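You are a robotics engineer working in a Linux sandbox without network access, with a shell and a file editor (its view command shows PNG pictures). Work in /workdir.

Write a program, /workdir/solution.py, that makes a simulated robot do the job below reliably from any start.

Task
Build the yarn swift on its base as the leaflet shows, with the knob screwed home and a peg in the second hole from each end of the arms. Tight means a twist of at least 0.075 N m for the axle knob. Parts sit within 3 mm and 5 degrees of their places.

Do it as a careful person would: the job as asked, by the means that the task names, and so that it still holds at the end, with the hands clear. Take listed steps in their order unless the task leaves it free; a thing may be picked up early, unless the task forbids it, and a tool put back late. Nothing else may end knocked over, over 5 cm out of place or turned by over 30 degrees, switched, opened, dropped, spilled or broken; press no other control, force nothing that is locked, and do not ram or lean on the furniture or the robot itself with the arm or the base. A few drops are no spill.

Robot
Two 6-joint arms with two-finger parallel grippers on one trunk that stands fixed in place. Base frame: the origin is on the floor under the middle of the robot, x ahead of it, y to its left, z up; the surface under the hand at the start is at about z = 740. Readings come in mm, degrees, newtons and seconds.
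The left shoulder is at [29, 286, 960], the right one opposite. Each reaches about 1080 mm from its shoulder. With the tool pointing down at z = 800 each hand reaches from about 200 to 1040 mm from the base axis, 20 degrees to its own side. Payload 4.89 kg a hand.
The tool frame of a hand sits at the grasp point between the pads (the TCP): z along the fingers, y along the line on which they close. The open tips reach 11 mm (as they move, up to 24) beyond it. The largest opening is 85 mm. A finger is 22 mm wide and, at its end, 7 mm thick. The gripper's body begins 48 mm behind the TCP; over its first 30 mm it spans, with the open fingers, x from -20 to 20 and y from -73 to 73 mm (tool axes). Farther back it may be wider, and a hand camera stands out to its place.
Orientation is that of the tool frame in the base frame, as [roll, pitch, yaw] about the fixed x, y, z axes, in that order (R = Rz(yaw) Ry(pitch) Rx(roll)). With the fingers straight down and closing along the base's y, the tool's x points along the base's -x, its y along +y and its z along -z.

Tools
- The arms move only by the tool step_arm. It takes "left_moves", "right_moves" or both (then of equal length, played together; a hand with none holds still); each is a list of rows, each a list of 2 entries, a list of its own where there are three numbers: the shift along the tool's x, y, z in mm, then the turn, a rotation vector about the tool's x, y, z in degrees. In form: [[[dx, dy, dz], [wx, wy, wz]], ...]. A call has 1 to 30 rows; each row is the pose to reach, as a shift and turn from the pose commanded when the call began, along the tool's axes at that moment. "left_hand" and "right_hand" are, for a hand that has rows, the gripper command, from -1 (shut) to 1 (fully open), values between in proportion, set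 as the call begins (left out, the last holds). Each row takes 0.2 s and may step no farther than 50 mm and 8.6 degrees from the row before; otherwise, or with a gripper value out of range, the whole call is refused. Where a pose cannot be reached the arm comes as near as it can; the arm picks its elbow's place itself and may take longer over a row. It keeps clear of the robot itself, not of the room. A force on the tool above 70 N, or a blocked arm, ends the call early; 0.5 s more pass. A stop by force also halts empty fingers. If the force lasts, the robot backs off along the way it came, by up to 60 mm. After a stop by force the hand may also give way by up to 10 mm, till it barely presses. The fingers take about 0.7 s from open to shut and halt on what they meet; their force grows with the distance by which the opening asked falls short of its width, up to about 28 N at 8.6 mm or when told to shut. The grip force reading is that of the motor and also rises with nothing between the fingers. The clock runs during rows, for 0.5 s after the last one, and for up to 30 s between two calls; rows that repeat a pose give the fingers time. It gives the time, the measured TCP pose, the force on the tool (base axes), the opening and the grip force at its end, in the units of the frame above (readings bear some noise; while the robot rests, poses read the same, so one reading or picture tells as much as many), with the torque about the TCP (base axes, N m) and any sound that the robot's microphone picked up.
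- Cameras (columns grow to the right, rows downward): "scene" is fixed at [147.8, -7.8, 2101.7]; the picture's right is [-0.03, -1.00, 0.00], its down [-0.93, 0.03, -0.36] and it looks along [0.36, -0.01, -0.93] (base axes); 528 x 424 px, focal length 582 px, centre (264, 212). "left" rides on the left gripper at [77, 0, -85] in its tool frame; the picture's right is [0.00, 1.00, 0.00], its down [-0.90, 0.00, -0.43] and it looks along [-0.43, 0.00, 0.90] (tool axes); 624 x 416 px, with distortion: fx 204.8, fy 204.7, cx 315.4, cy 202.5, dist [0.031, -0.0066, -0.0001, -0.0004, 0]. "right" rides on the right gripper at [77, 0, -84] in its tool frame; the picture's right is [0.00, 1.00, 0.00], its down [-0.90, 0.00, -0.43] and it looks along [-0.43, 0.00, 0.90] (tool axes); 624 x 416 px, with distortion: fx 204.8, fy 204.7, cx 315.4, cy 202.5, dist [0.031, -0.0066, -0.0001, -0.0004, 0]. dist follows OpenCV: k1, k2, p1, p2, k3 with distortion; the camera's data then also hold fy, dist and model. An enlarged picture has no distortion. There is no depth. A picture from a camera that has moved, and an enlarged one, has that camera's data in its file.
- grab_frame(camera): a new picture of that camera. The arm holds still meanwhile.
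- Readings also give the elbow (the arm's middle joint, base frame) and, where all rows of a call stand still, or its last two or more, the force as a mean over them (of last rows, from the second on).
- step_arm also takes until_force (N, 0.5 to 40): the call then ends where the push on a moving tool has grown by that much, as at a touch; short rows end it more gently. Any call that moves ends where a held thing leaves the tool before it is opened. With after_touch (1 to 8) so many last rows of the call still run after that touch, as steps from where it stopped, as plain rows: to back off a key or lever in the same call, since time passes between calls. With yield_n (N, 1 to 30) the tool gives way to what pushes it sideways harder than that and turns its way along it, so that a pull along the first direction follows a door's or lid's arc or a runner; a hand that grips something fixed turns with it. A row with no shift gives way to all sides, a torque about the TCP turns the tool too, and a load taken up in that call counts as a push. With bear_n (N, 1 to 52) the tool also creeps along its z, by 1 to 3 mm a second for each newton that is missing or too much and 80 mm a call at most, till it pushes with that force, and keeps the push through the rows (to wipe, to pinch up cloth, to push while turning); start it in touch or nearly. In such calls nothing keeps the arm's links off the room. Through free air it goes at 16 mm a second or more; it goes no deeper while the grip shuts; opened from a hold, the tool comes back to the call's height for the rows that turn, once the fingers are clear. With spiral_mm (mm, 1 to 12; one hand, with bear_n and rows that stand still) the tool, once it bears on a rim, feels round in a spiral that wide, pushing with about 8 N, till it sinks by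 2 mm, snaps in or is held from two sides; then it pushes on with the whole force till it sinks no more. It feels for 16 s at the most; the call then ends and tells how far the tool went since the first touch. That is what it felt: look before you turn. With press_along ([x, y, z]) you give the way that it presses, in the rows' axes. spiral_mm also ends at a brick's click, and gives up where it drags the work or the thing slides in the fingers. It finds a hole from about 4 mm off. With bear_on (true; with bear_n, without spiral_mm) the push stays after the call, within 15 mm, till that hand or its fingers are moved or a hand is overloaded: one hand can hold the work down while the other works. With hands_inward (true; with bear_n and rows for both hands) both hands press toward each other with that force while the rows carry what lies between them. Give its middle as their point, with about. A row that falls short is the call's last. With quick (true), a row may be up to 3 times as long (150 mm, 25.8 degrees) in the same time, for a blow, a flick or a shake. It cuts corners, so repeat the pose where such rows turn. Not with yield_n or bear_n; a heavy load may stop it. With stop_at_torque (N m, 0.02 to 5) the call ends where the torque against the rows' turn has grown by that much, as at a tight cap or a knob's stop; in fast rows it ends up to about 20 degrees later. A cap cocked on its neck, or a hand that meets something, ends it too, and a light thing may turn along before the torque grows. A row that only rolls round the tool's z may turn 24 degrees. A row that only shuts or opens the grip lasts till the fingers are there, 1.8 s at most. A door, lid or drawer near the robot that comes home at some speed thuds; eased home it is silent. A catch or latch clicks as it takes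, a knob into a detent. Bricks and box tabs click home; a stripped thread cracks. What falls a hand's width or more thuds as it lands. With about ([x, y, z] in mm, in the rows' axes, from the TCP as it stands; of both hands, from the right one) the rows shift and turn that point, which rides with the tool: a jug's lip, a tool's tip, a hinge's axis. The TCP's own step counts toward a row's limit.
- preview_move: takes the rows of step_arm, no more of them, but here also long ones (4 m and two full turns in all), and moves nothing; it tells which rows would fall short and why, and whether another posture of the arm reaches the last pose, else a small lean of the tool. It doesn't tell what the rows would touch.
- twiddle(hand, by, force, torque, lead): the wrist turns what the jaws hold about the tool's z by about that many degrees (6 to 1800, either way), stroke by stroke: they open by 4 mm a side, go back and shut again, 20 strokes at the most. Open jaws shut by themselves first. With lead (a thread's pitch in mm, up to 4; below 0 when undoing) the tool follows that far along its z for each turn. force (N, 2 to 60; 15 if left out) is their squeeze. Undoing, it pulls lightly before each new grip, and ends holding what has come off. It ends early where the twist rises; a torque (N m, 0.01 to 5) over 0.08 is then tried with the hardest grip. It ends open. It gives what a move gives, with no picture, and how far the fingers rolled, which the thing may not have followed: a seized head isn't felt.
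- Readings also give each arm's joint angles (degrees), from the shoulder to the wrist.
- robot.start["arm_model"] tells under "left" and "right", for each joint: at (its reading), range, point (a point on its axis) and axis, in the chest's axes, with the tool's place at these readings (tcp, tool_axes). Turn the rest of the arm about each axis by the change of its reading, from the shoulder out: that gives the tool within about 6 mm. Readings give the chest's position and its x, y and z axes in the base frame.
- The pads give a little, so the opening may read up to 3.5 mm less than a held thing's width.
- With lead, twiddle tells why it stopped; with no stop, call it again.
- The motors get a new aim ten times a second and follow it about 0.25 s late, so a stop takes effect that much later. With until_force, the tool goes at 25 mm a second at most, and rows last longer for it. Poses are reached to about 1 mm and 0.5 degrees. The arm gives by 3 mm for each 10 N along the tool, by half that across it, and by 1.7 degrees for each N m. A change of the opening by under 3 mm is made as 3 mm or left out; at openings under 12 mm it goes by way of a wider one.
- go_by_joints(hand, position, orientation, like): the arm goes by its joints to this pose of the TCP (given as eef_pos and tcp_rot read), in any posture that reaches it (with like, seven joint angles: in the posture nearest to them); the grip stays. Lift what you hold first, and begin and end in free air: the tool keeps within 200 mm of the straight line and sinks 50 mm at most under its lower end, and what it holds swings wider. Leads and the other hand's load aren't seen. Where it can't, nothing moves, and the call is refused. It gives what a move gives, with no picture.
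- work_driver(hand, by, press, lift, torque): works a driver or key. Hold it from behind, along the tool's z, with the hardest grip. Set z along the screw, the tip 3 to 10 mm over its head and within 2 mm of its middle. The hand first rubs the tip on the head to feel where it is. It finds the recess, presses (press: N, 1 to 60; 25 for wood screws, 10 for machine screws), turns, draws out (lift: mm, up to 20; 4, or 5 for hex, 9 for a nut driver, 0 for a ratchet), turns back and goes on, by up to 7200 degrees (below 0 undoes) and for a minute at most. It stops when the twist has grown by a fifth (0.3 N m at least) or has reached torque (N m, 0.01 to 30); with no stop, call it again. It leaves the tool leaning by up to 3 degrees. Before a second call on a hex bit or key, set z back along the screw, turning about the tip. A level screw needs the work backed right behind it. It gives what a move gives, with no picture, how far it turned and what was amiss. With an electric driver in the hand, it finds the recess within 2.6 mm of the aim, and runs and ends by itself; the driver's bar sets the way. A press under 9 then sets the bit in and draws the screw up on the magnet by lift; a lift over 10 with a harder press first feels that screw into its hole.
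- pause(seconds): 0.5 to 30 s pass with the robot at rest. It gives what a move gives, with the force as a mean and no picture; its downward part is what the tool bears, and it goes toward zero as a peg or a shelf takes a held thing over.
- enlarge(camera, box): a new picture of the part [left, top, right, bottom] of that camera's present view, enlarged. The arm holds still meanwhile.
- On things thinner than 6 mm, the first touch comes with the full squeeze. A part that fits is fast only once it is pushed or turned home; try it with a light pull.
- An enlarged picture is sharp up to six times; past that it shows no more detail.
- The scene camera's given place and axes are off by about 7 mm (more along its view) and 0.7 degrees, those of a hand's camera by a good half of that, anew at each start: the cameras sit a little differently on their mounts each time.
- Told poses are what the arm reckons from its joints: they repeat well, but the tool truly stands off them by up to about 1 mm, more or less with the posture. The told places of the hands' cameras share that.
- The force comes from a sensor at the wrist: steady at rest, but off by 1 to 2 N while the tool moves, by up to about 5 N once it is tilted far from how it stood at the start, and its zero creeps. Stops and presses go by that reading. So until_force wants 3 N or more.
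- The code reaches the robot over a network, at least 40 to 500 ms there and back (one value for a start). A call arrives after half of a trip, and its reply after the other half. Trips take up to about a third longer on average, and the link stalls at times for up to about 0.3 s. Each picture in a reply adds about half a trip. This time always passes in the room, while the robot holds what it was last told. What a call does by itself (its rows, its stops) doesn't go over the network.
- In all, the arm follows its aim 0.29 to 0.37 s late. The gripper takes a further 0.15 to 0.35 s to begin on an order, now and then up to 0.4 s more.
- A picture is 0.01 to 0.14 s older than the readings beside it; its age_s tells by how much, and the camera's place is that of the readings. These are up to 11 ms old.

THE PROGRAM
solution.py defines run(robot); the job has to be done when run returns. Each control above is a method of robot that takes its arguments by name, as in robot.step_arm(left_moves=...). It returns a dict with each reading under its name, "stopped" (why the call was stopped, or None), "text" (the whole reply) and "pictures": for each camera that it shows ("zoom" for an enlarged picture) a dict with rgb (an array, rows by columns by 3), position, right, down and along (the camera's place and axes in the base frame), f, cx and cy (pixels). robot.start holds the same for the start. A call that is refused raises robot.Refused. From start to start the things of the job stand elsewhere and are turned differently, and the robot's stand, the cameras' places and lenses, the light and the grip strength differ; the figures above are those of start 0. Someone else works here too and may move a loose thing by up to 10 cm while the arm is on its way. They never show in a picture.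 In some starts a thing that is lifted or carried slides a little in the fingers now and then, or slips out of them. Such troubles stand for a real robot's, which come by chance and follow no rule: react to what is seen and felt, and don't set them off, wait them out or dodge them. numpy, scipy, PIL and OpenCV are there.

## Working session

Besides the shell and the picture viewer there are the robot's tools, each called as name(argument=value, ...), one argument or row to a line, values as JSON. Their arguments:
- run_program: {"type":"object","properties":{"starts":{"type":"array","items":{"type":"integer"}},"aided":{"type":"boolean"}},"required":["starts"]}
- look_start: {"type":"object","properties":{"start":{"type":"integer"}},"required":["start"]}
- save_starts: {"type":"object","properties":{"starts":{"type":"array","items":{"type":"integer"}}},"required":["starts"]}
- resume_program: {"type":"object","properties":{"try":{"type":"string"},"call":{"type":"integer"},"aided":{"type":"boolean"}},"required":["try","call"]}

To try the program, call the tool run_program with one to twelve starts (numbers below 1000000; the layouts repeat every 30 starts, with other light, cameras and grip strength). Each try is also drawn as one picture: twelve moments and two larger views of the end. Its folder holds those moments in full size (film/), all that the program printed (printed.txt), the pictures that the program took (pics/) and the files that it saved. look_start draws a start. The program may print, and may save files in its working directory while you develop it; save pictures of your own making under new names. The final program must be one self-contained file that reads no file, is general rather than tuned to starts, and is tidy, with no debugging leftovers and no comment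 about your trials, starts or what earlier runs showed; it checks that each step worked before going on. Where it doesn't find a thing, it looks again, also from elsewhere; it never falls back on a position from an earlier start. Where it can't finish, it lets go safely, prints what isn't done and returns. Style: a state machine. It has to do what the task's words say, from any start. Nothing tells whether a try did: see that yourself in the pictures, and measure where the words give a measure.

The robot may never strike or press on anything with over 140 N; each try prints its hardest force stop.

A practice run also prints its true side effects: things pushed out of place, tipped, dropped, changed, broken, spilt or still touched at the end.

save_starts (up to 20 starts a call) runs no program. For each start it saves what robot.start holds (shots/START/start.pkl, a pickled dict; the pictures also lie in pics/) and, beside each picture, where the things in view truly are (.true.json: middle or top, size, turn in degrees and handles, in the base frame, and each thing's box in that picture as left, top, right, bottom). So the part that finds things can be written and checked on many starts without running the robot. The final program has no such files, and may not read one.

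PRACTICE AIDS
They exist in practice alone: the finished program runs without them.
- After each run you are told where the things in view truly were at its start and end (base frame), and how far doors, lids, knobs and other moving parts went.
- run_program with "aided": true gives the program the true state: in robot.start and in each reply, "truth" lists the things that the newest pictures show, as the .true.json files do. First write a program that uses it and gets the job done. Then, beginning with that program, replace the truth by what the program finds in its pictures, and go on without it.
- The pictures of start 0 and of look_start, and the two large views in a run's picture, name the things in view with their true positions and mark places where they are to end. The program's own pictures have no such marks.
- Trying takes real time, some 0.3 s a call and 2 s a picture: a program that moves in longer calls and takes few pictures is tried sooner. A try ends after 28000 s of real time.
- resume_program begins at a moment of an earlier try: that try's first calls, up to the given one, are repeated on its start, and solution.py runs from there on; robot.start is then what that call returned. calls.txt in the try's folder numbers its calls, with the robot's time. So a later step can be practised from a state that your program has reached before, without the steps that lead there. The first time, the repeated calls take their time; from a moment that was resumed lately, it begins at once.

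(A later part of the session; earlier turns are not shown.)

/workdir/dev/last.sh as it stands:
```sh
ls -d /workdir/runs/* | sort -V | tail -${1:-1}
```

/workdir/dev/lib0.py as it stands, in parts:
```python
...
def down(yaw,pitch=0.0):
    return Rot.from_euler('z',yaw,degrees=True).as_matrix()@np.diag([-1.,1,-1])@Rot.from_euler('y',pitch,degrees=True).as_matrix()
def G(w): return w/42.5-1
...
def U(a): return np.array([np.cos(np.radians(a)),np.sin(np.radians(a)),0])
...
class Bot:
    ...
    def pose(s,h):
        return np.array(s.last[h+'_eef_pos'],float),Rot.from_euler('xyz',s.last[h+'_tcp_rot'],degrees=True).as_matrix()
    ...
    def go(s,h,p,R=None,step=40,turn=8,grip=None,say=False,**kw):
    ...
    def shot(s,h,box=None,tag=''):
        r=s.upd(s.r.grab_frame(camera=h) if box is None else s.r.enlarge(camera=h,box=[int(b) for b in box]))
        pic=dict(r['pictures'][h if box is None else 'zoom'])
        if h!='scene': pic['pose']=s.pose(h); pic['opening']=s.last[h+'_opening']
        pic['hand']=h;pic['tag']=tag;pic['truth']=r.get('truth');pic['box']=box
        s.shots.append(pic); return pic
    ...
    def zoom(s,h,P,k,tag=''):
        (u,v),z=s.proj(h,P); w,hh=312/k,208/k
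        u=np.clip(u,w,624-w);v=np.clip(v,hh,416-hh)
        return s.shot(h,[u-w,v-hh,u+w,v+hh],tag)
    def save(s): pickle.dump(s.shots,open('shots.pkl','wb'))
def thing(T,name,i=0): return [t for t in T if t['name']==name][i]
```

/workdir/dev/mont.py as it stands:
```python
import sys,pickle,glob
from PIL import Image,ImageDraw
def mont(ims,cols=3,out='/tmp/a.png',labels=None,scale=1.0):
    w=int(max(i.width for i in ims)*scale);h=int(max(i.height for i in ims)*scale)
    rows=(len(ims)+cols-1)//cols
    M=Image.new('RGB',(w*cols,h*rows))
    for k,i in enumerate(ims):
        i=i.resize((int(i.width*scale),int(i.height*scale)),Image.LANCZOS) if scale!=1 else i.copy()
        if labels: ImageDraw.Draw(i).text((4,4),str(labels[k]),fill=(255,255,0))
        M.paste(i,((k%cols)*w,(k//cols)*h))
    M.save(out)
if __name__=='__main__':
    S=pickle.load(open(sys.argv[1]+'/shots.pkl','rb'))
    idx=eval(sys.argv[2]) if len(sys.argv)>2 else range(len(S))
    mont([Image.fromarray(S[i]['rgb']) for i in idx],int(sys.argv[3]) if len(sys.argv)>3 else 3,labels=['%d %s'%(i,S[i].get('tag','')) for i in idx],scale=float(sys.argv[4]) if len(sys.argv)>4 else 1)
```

View /tmp/a.png

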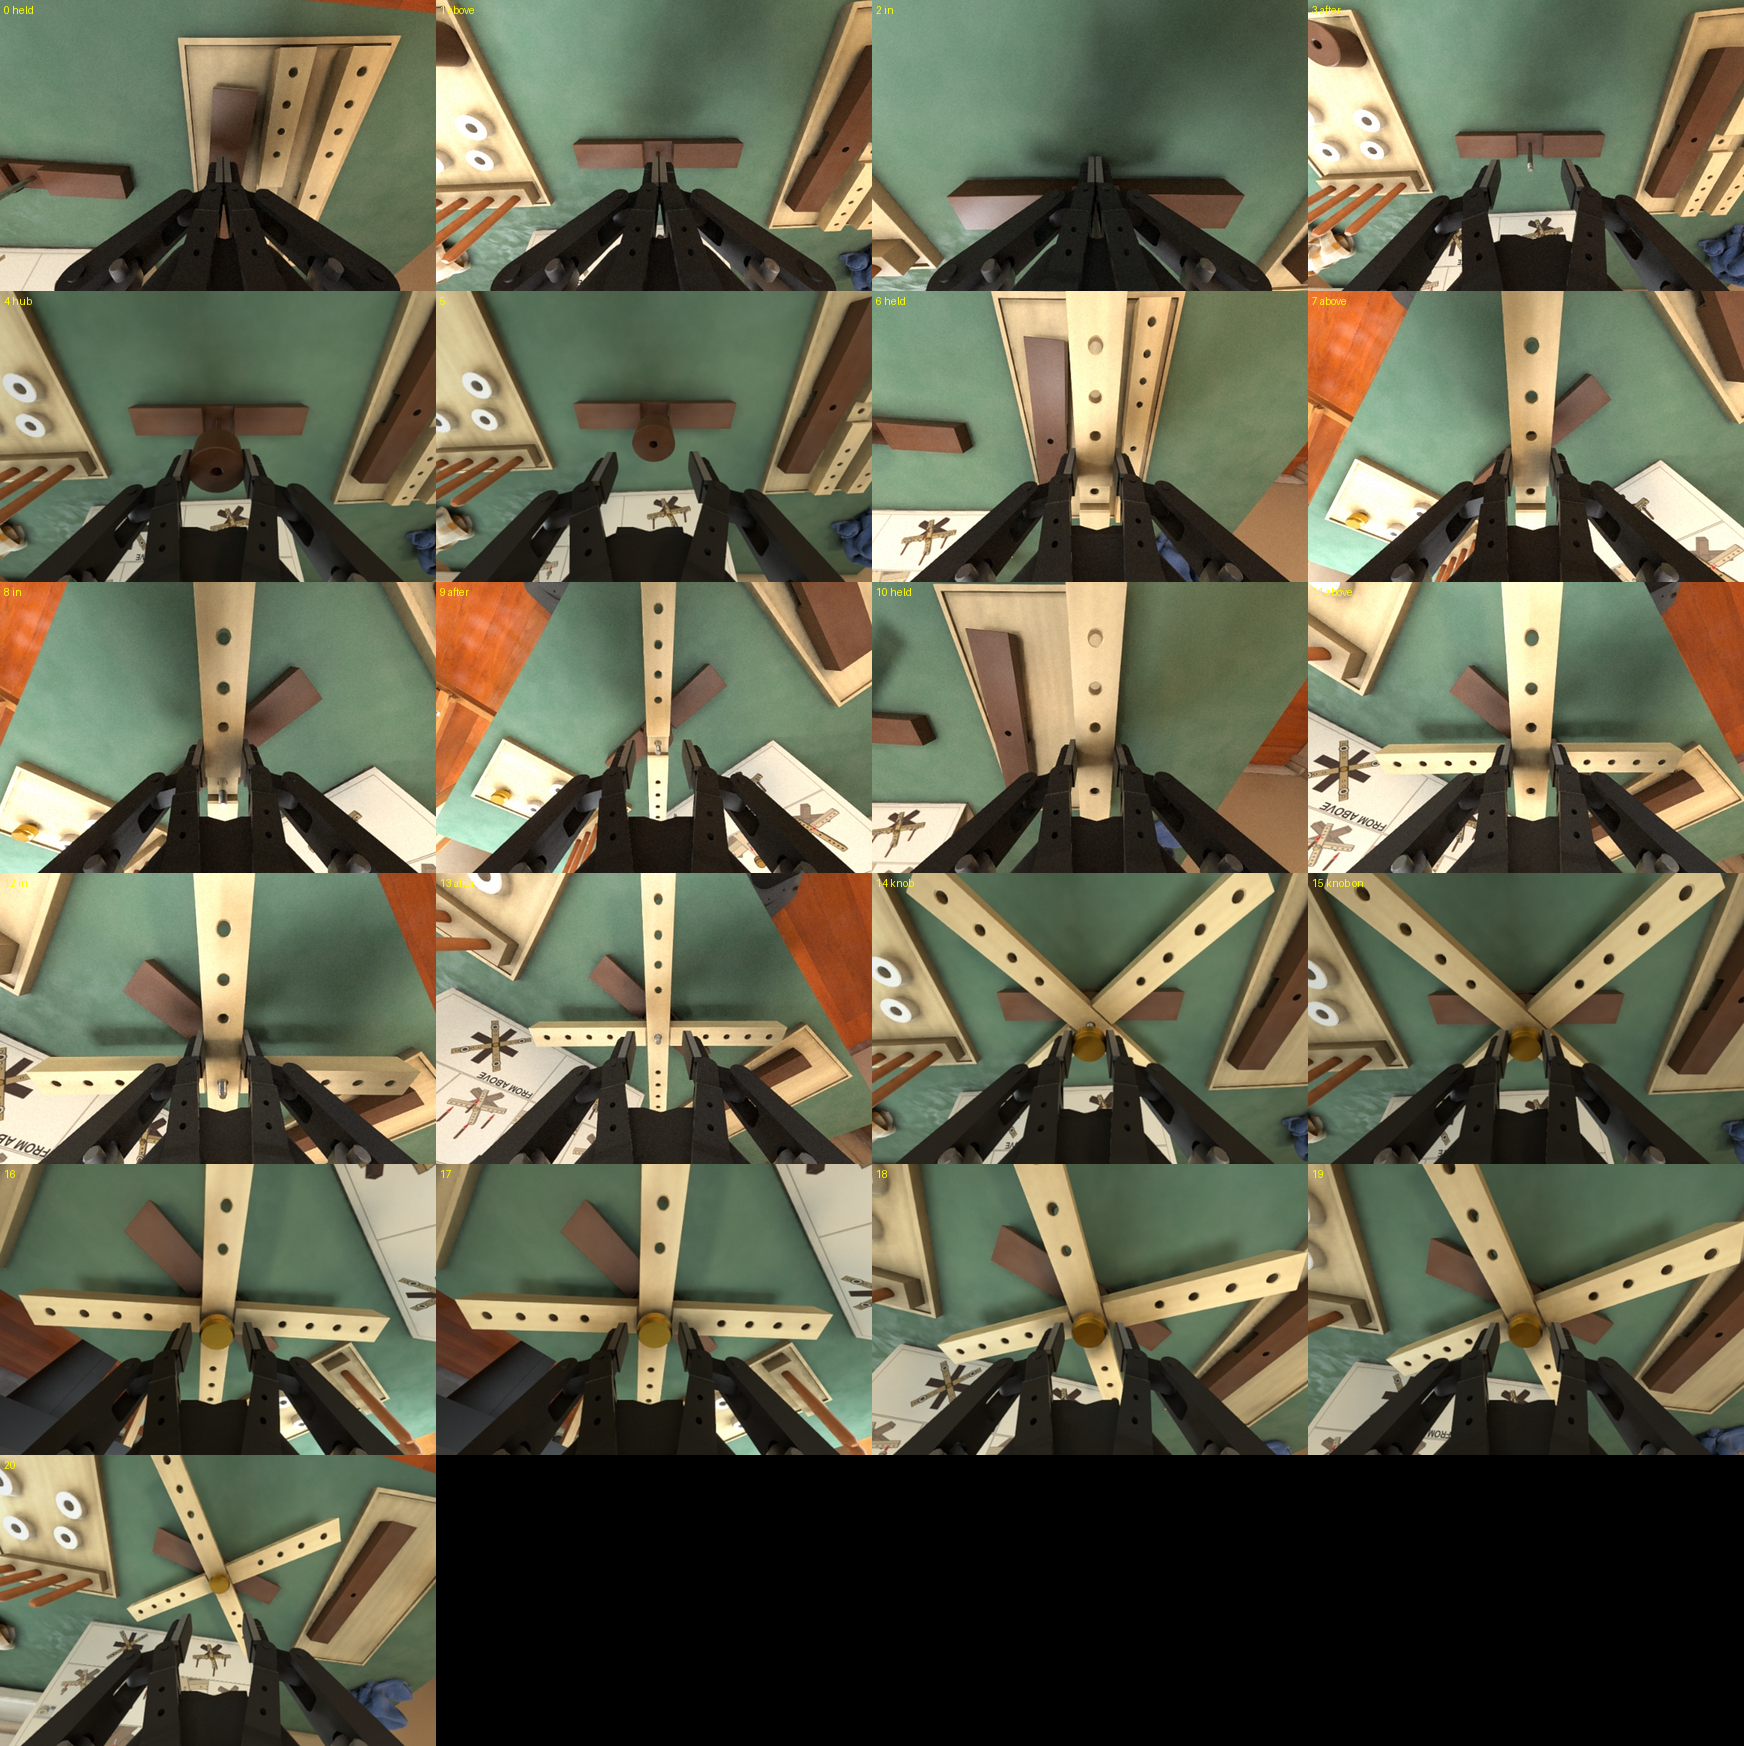

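```bash
cd /workdir; R=$(dev/last.sh); ls $R/film; head -8 $R/calls.txt; python3 -c "
from PIL import Image
import glob,sys
sys.path.insert(0,'dev')
from mont import mont
f=sorted(glob.glob('$R/film/*'))
mont([Image.open(x).crop((60,120,360,330)) for x in f[:3]],3,scale=2)
"
```

```text
00_0s.png
01_12s.png
02_26s.png
03_38s.png
04_50s.png
05_62s.png
06_81s.png
07_95s.png
08_107s.png
09_185s.png
10_291s.png
11_308s.png
1 1.8 s step_arm
2 4.3 s step_arm
3 6.8 s step_arm
4 8.2 s step_arm
5 8.5 s grab_frame
6 11.8 s step_arm
7 12.2 s grab_frame
8 19.4 s step_arm
```

View /tmp/a.png

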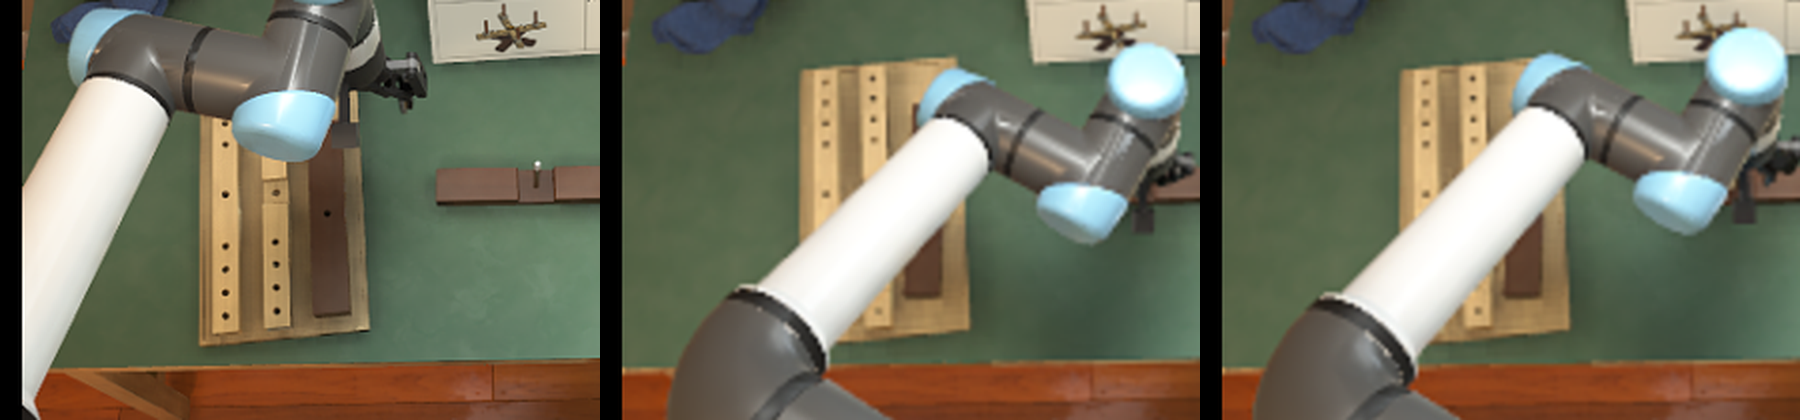

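```bash
cd /workdir; cat > dev/e5.py <<'E'
def run(robot):
    b=Bot(robot);T=robot.start['truth']
    t=thing(T,'cross foot');h='left'
    c=np.array(t['centre'],float)
    g=c*[1,1,0]-40*U(t['yaw'])
    b.go(h,g+Z*960,down(t['yaw']),grip=G(65))
    for z in (940,900,880,850,820,800):
        b.go(h,g+Z*z)
        t=thing(b.shot(h)['truth'],'cross foot');print(z,t['centre'],t['yaw'],t['tilt'])
E
cat dev/lib0.py dev/e5.py > solution.py
```

```text
(no output)
```

run_program(
  starts=[0],
  aided=true,
)

```text
start 0: the program ran to its end; ended at 12 s after 13 calls; force stops 0; side effects: none; picture: runs/007_start0/film.png
truly, at the start (base frame, mm): cross foot middle [612.0, 218.0, 760.0], turned 5.0 degrees; swift hub middle [502.0, -303.0, 765.0], turned -44.0 degrees; swift arm middle [647.0, 288.0, 758.0], turned 5.0 degrees; swift arm middle [641.0, 351.0, 758.0], turned 5.0 degrees; skein peg middle [732.0, -300.0, 807.0], turned -88.0 degrees; yarn rest middle [604.0, -315.0, 755.0], turned 96.0 degrees; skein peg middle [734.0, -346.0, 807.0], turned -88.0 degrees; yarn rest middle [594.0, -415.0, 755.0], turned -88.0 degrees; skein peg middle [736.0, -392.0, 807.0], turned -88.0 degrees; yarn rest middle [659.0, -332.0, 755.0], turned -88.0 degrees; skein peg middle [738.0, -438.0, 807.0], turned -88.0 degrees; yarn rest middle [662.0, -412.0, 755.0], turned -88.0 degrees; axle knob middle [522.0, -423.0, 758.0], turned -88.0 degrees; fittings board middle [620.0, -374.0, 754.0], turned -88.0 degrees; arm board middle [647.0, 283.0, 746.0], turned -85.0 degrees; swift base middle [652.0, -50.0, 786.0], turned -90.0 degrees
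truly, at the end (base frame, mm): cross foot middle [612.0, 218.0, 760.0], turned 5.0 degrees; swift hub middle [502.0, -303.0, 765.0], turned -44.0 degrees; swift arm middle [647.0, 288.0, 758.0], turned 5.0 degrees; swift arm middle [641.0, 351.0, 758.0], turned 5.0 degrees; skein peg middle [732.0, -300.0, 807.0], turned -88.0 degrees; yarn rest middle [604.0, -315.0, 755.0], turned 96.0 degrees; skein peg middle [734.0, -346.0, 807.0], turned -88.0 degrees; yarn rest middle [594.0, -415.0, 755.0], turned -88.0 degrees; skein peg middle [736.0, -392.0, 807.0], turned -88.0 degrees; yarn rest middle [659.0, -332.0, 755.0], turned -88.0 degrees; skein peg middle [738.0, -438.0, 807.0], turned -88.0 degrees; yarn rest middle [662.0, -412.0, 755.0], turned -88.0 degrees; axle knob middle [522.0, -423.0, 758.0], turned -88.0 degrees; arm board middle [647.0, 283.0, 746.0], turned -85.0 degrees; swift base middle [652.0, -50.0, 786.0], turned -90.0 degrees; fittings board middle [620.0, -374.0, 754.0], turned -88.0 degrees
940 [612.0, 218.0, 760.0] 5.0 0
900 [612.0, 218.0, 760.0] 5.0 0
880 [612.0, 218.0, 760.0] 5.0 0
850 [612.0, 218.0, 760.0] 5.0 0
820 [612.0, 218.0, 760.0] 5.0 0
800 [612.0, 218.0, 760.0] 5.0 0
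```

```bash
cd /workdir; cat > dev/e5.py <<'E'
def run(robot):
    b=Bot(robot);h='left'
    t=thing(b.shot(h)['truth'],'cross foot');print(t['centre'],t['yaw'],t['tilt'],b.pose(h)[0])
    b.zoom(h,b.pose(h)[0]-Z*15,2.5)
    b.save()
E
cat dev/lib0.py dev/e5.py > solution.py
```

```text
(no output)
```

resume_program(
  try="006_start0",
  call=2,
  aided=true,
)

```text
start 0: the program ran to its end; ended at 6 s after 2 calls; force stops 0; side effects: sw foot is still touched; picture: runs/008_start0/film.png
truly, at the start (base frame, mm): cross foot middle [612.0, 218.0, 760.0], turned 5.0 degrees; swift hub middle [502.0, -303.0, 765.0], turned -44.0 degrees; swift arm middle [647.0, 288.0, 758.0], turned 5.0 degrees; swift arm middle [641.0, 351.0, 758.0], turned 5.0 degrees; skein peg middle [732.0, -300.0, 807.0], turned -88.0 degrees; yarn rest middle [604.0, -315.0, 755.0], turned 96.0 degrees; skein peg middle [734.0, -346.0, 807.0], turned -88.0 degrees; yarn rest middle [594.0, -415.0, 755.0], turned -88.0 degrees; skein peg middle [736.0, -392.0, 807.0], turned -88.0 degrees; yarn rest middle [659.0, -332.0, 755.0], turned -88.0 degrees; skein peg middle [738.0, -438.0, 807.0], turned -88.0 degrees; yarn rest middle [662.0, -412.0, 755.0], turned -88.0 degrees; axle knob middle [522.0, -423.0, 758.0], turned -88.0 degrees; fittings board middle [620.0, -374.0, 754.0], turned -88.0 degrees; arm board middle [647.0, 283.0, 746.0], turned -85.0 degrees; swift base middle [652.0, -50.0, 786.0], turned -90.0 degrees
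truly, at the end (base frame, mm): cross foot middle [636.0, 238.0, 761.0], turned 6.0 degrees; swift hub middle [502.0, -303.0, 765.0], turned -44.0 degrees; swift arm middle [647.0, 288.0, 758.0], turned 5.0 degrees; swift arm middle [641.0, 351.0, 758.0], turned 5.0 degrees; skein peg middle [732.0, -300.0, 807.0], turned -88.0 degrees; yarn rest middle [604.0, -315.0, 755.0], turned 96.0 degrees; skein peg middle [734.0, -346.0, 807.0], turned -88.0 degrees; yarn rest middle [594.0, -415.0, 755.0], turned -88.0 degrees; skein peg middle [736.0, -392.0, 807.0], turned -88.0 degrees; yarn rest middle [659.0, -332.0, 755.0], turned -88.0 degrees; skein peg middle [738.0, -438.0, 807.0], turned -88.0 degrees; yarn rest middle [662.0, -412.0, 755.0], turned -88.0 degrees; axle knob middle [522.0, -423.0, 758.0], turned -88.0 degrees; arm board middle [647.0, 283.0, 746.0], turned -85.0 degrees; swift base middle [652.0, -50.0, 786.0], turned -90.0 degrees; fittings board middle [620.0, -374.0, 754.0], turned -88.0 degrees
[636.0, 238.0, 761.0] 6.0 8 [572.3 216.2 785. ]
```

```bash
cd /workdir; R=$(dev/last.sh); python3 dev/mont.py $R "range(len(S))" 2 1
```

```text
(no output)
```

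View /tmp/a.png

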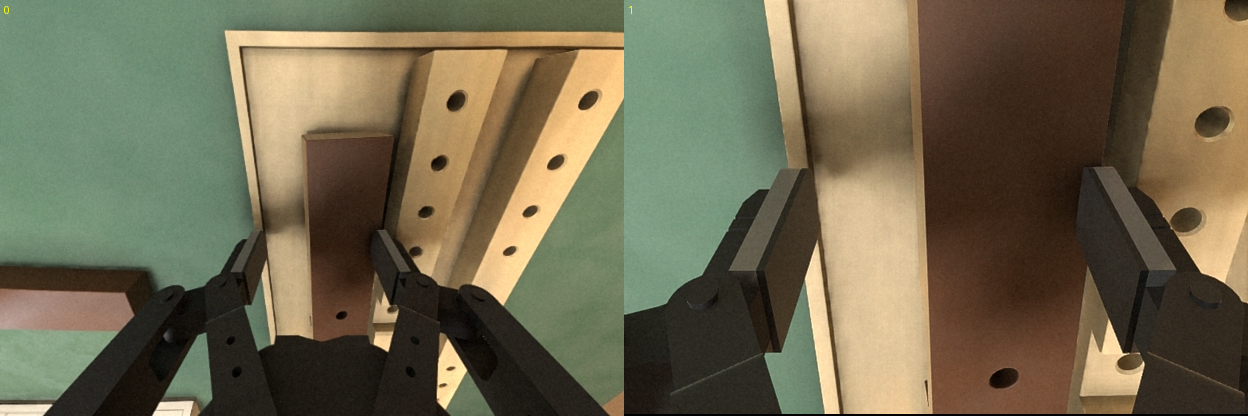

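```bash
cd /workdir; cat >> dev/lib0.py <<'E'
CAMP=np.array([77,0,-84.5])
def view(b,h,P,yaw,dist,lean=0,off=0):
    """camera at dist from P, line of sight leaning by lean toward yaw, P off degrees above the optical axis"""
    R=down(yaw,25.5-lean-off)
    los=U(yaw)*np.sin(np.radians(lean))-Z*np.cos(np.radians(lean))
    return b.go(h,np.array(P)-los*dist-R@CAMP,R)
E
cat > dev/e6.py <<'E'
def run(robot):
    b=Bot(robot);T=robot.start['truth']
    B=np.array(thing(T,'swift base')['centre'])*[1,1,0]+Z*770
    def multi(h,P,k,tag,dist=230):
        for yaw,lean in ((0,0),(90,15),(-90,15),(0,35),(50,-10)):
            view(b,h,P,yaw,dist,lean,10); b.zoom(h,P,k,tag)
    b.go('right',[500,-450,1000])
    multi('left',B,2,'base',240)
    multi('left',[652,-50,810],5,'axle',200)
    multi('left',[630,270,768],2,'bars',240)
    multi('left',[530,310,768],3.5,'ends',200)
    multi('left',[630,260,768],4,'mids',200)
    b.go('left',[500,450,1000],down(0))
    multi('right',B,2,'base',240)
    multi('right',[502,-303,770],5,'hub',200)
    multi('right',[522,-423,760],6,'knob',200)
    multi('right',[594,-415,758],6,'ring',200)
    multi('right',[735,-369,810],2.5,'pegs',270)
    multi('right',[620,-374,750],1.6,'board',330)
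    b.save()
E
cat dev/lib0.py dev/e6.py > solution.py
```

```text
(no output)
```

run_program(
  starts=[0],
  aided=true,
)

```text
start 0: the program ran to its end; ended at 226 s after 112 calls; force stops 0; side effects: none; picture: runs/009_start0/film.png
truly, at the start (base frame, mm): cross foot middle [612.0, 218.0, 760.0], turned 5.0 degrees; swift hub middle [502.0, -303.0, 765.0], turned -44.0 degrees; swift arm middle [647.0, 288.0, 758.0], turned 5.0 degrees; swift arm middle [641.0, 351.0, 758.0], turned 5.0 degrees; skein peg middle [732.0, -300.0, 807.0], turned -88.0 degrees; yarn rest middle [604.0, -315.0, 755.0], turned 96.0 degrees; skein peg middle [734.0, -346.0, 807.0], turned -88.0 degrees; yarn rest middle [594.0, -415.0, 755.0], turned -88.0 degrees; skein peg middle [736.0, -392.0, 807.0], turned -88.0 degrees; yarn rest middle [659.0, -332.0, 755.0], turned -88.0 degrees; skein peg middle [738.0, -438.0, 807.0], turned -88.0 degrees; yarn rest middle [662.0, -412.0, 755.0], turned -88.0 degrees; axle knob middle [522.0, -423.0, 758.0], turned -88.0 degrees; fittings board middle [620.0, -374.0, 754.0], turned -88.0 degrees; arm board middle [647.0, 283.0, 746.0], turned -85.0 degrees; swift base middle [652.0, -50.0, 786.0], turned -90.0 degrees
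truly, at the end (base frame, mm): cross foot middle [612.0, 218.0, 760.0], turned 5.0 degrees; swift hub middle [502.0, -303.0, 765.0], turned -44.0 degrees; swift arm middle [647.0, 288.0, 758.0], turned 5.0 degrees; swift arm middle [641.0, 351.0, 758.0], turned 5.0 degrees; skein peg middle [732.0, -300.0, 807.0], turned -88.0 degrees; yarn rest middle [604.0, -315.0, 755.0], turned 96.0 degrees; skein peg middle [734.0, -346.0, 807.0], turned -88.0 degrees; yarn rest middle [594.0, -415.0, 755.0], turned -88.0 degrees; skein peg middle [736.0, -392.0, 807.0], turned -88.0 degrees; yarn rest middle [659.0, -332.0, 755.0], turned -88.0 degrees; skein peg middle [738.0, -438.0, 807.0], turned -88.0 degrees; yarn rest middle [662.0, -412.0, 755.0], turned -88.0 degrees; axle knob middle [522.0, -423.0, 758.0], turned -88.0 degrees; fittings board middle [620.0, -374.0, 754.0], turned -88.0 degrees; swift base middle [652.0, -50.0, 786.0], turned -90.0 degrees; arm board middle [647.0, 283.0, 746.0], turned -85.0 degrees
```

```bash
cd /workdir; R=$(dev/last.sh); echo $R; python3 dev/mont.py $R "range(len(S))" 10 0.31
```

```text
/workdir/runs/009_start0
```

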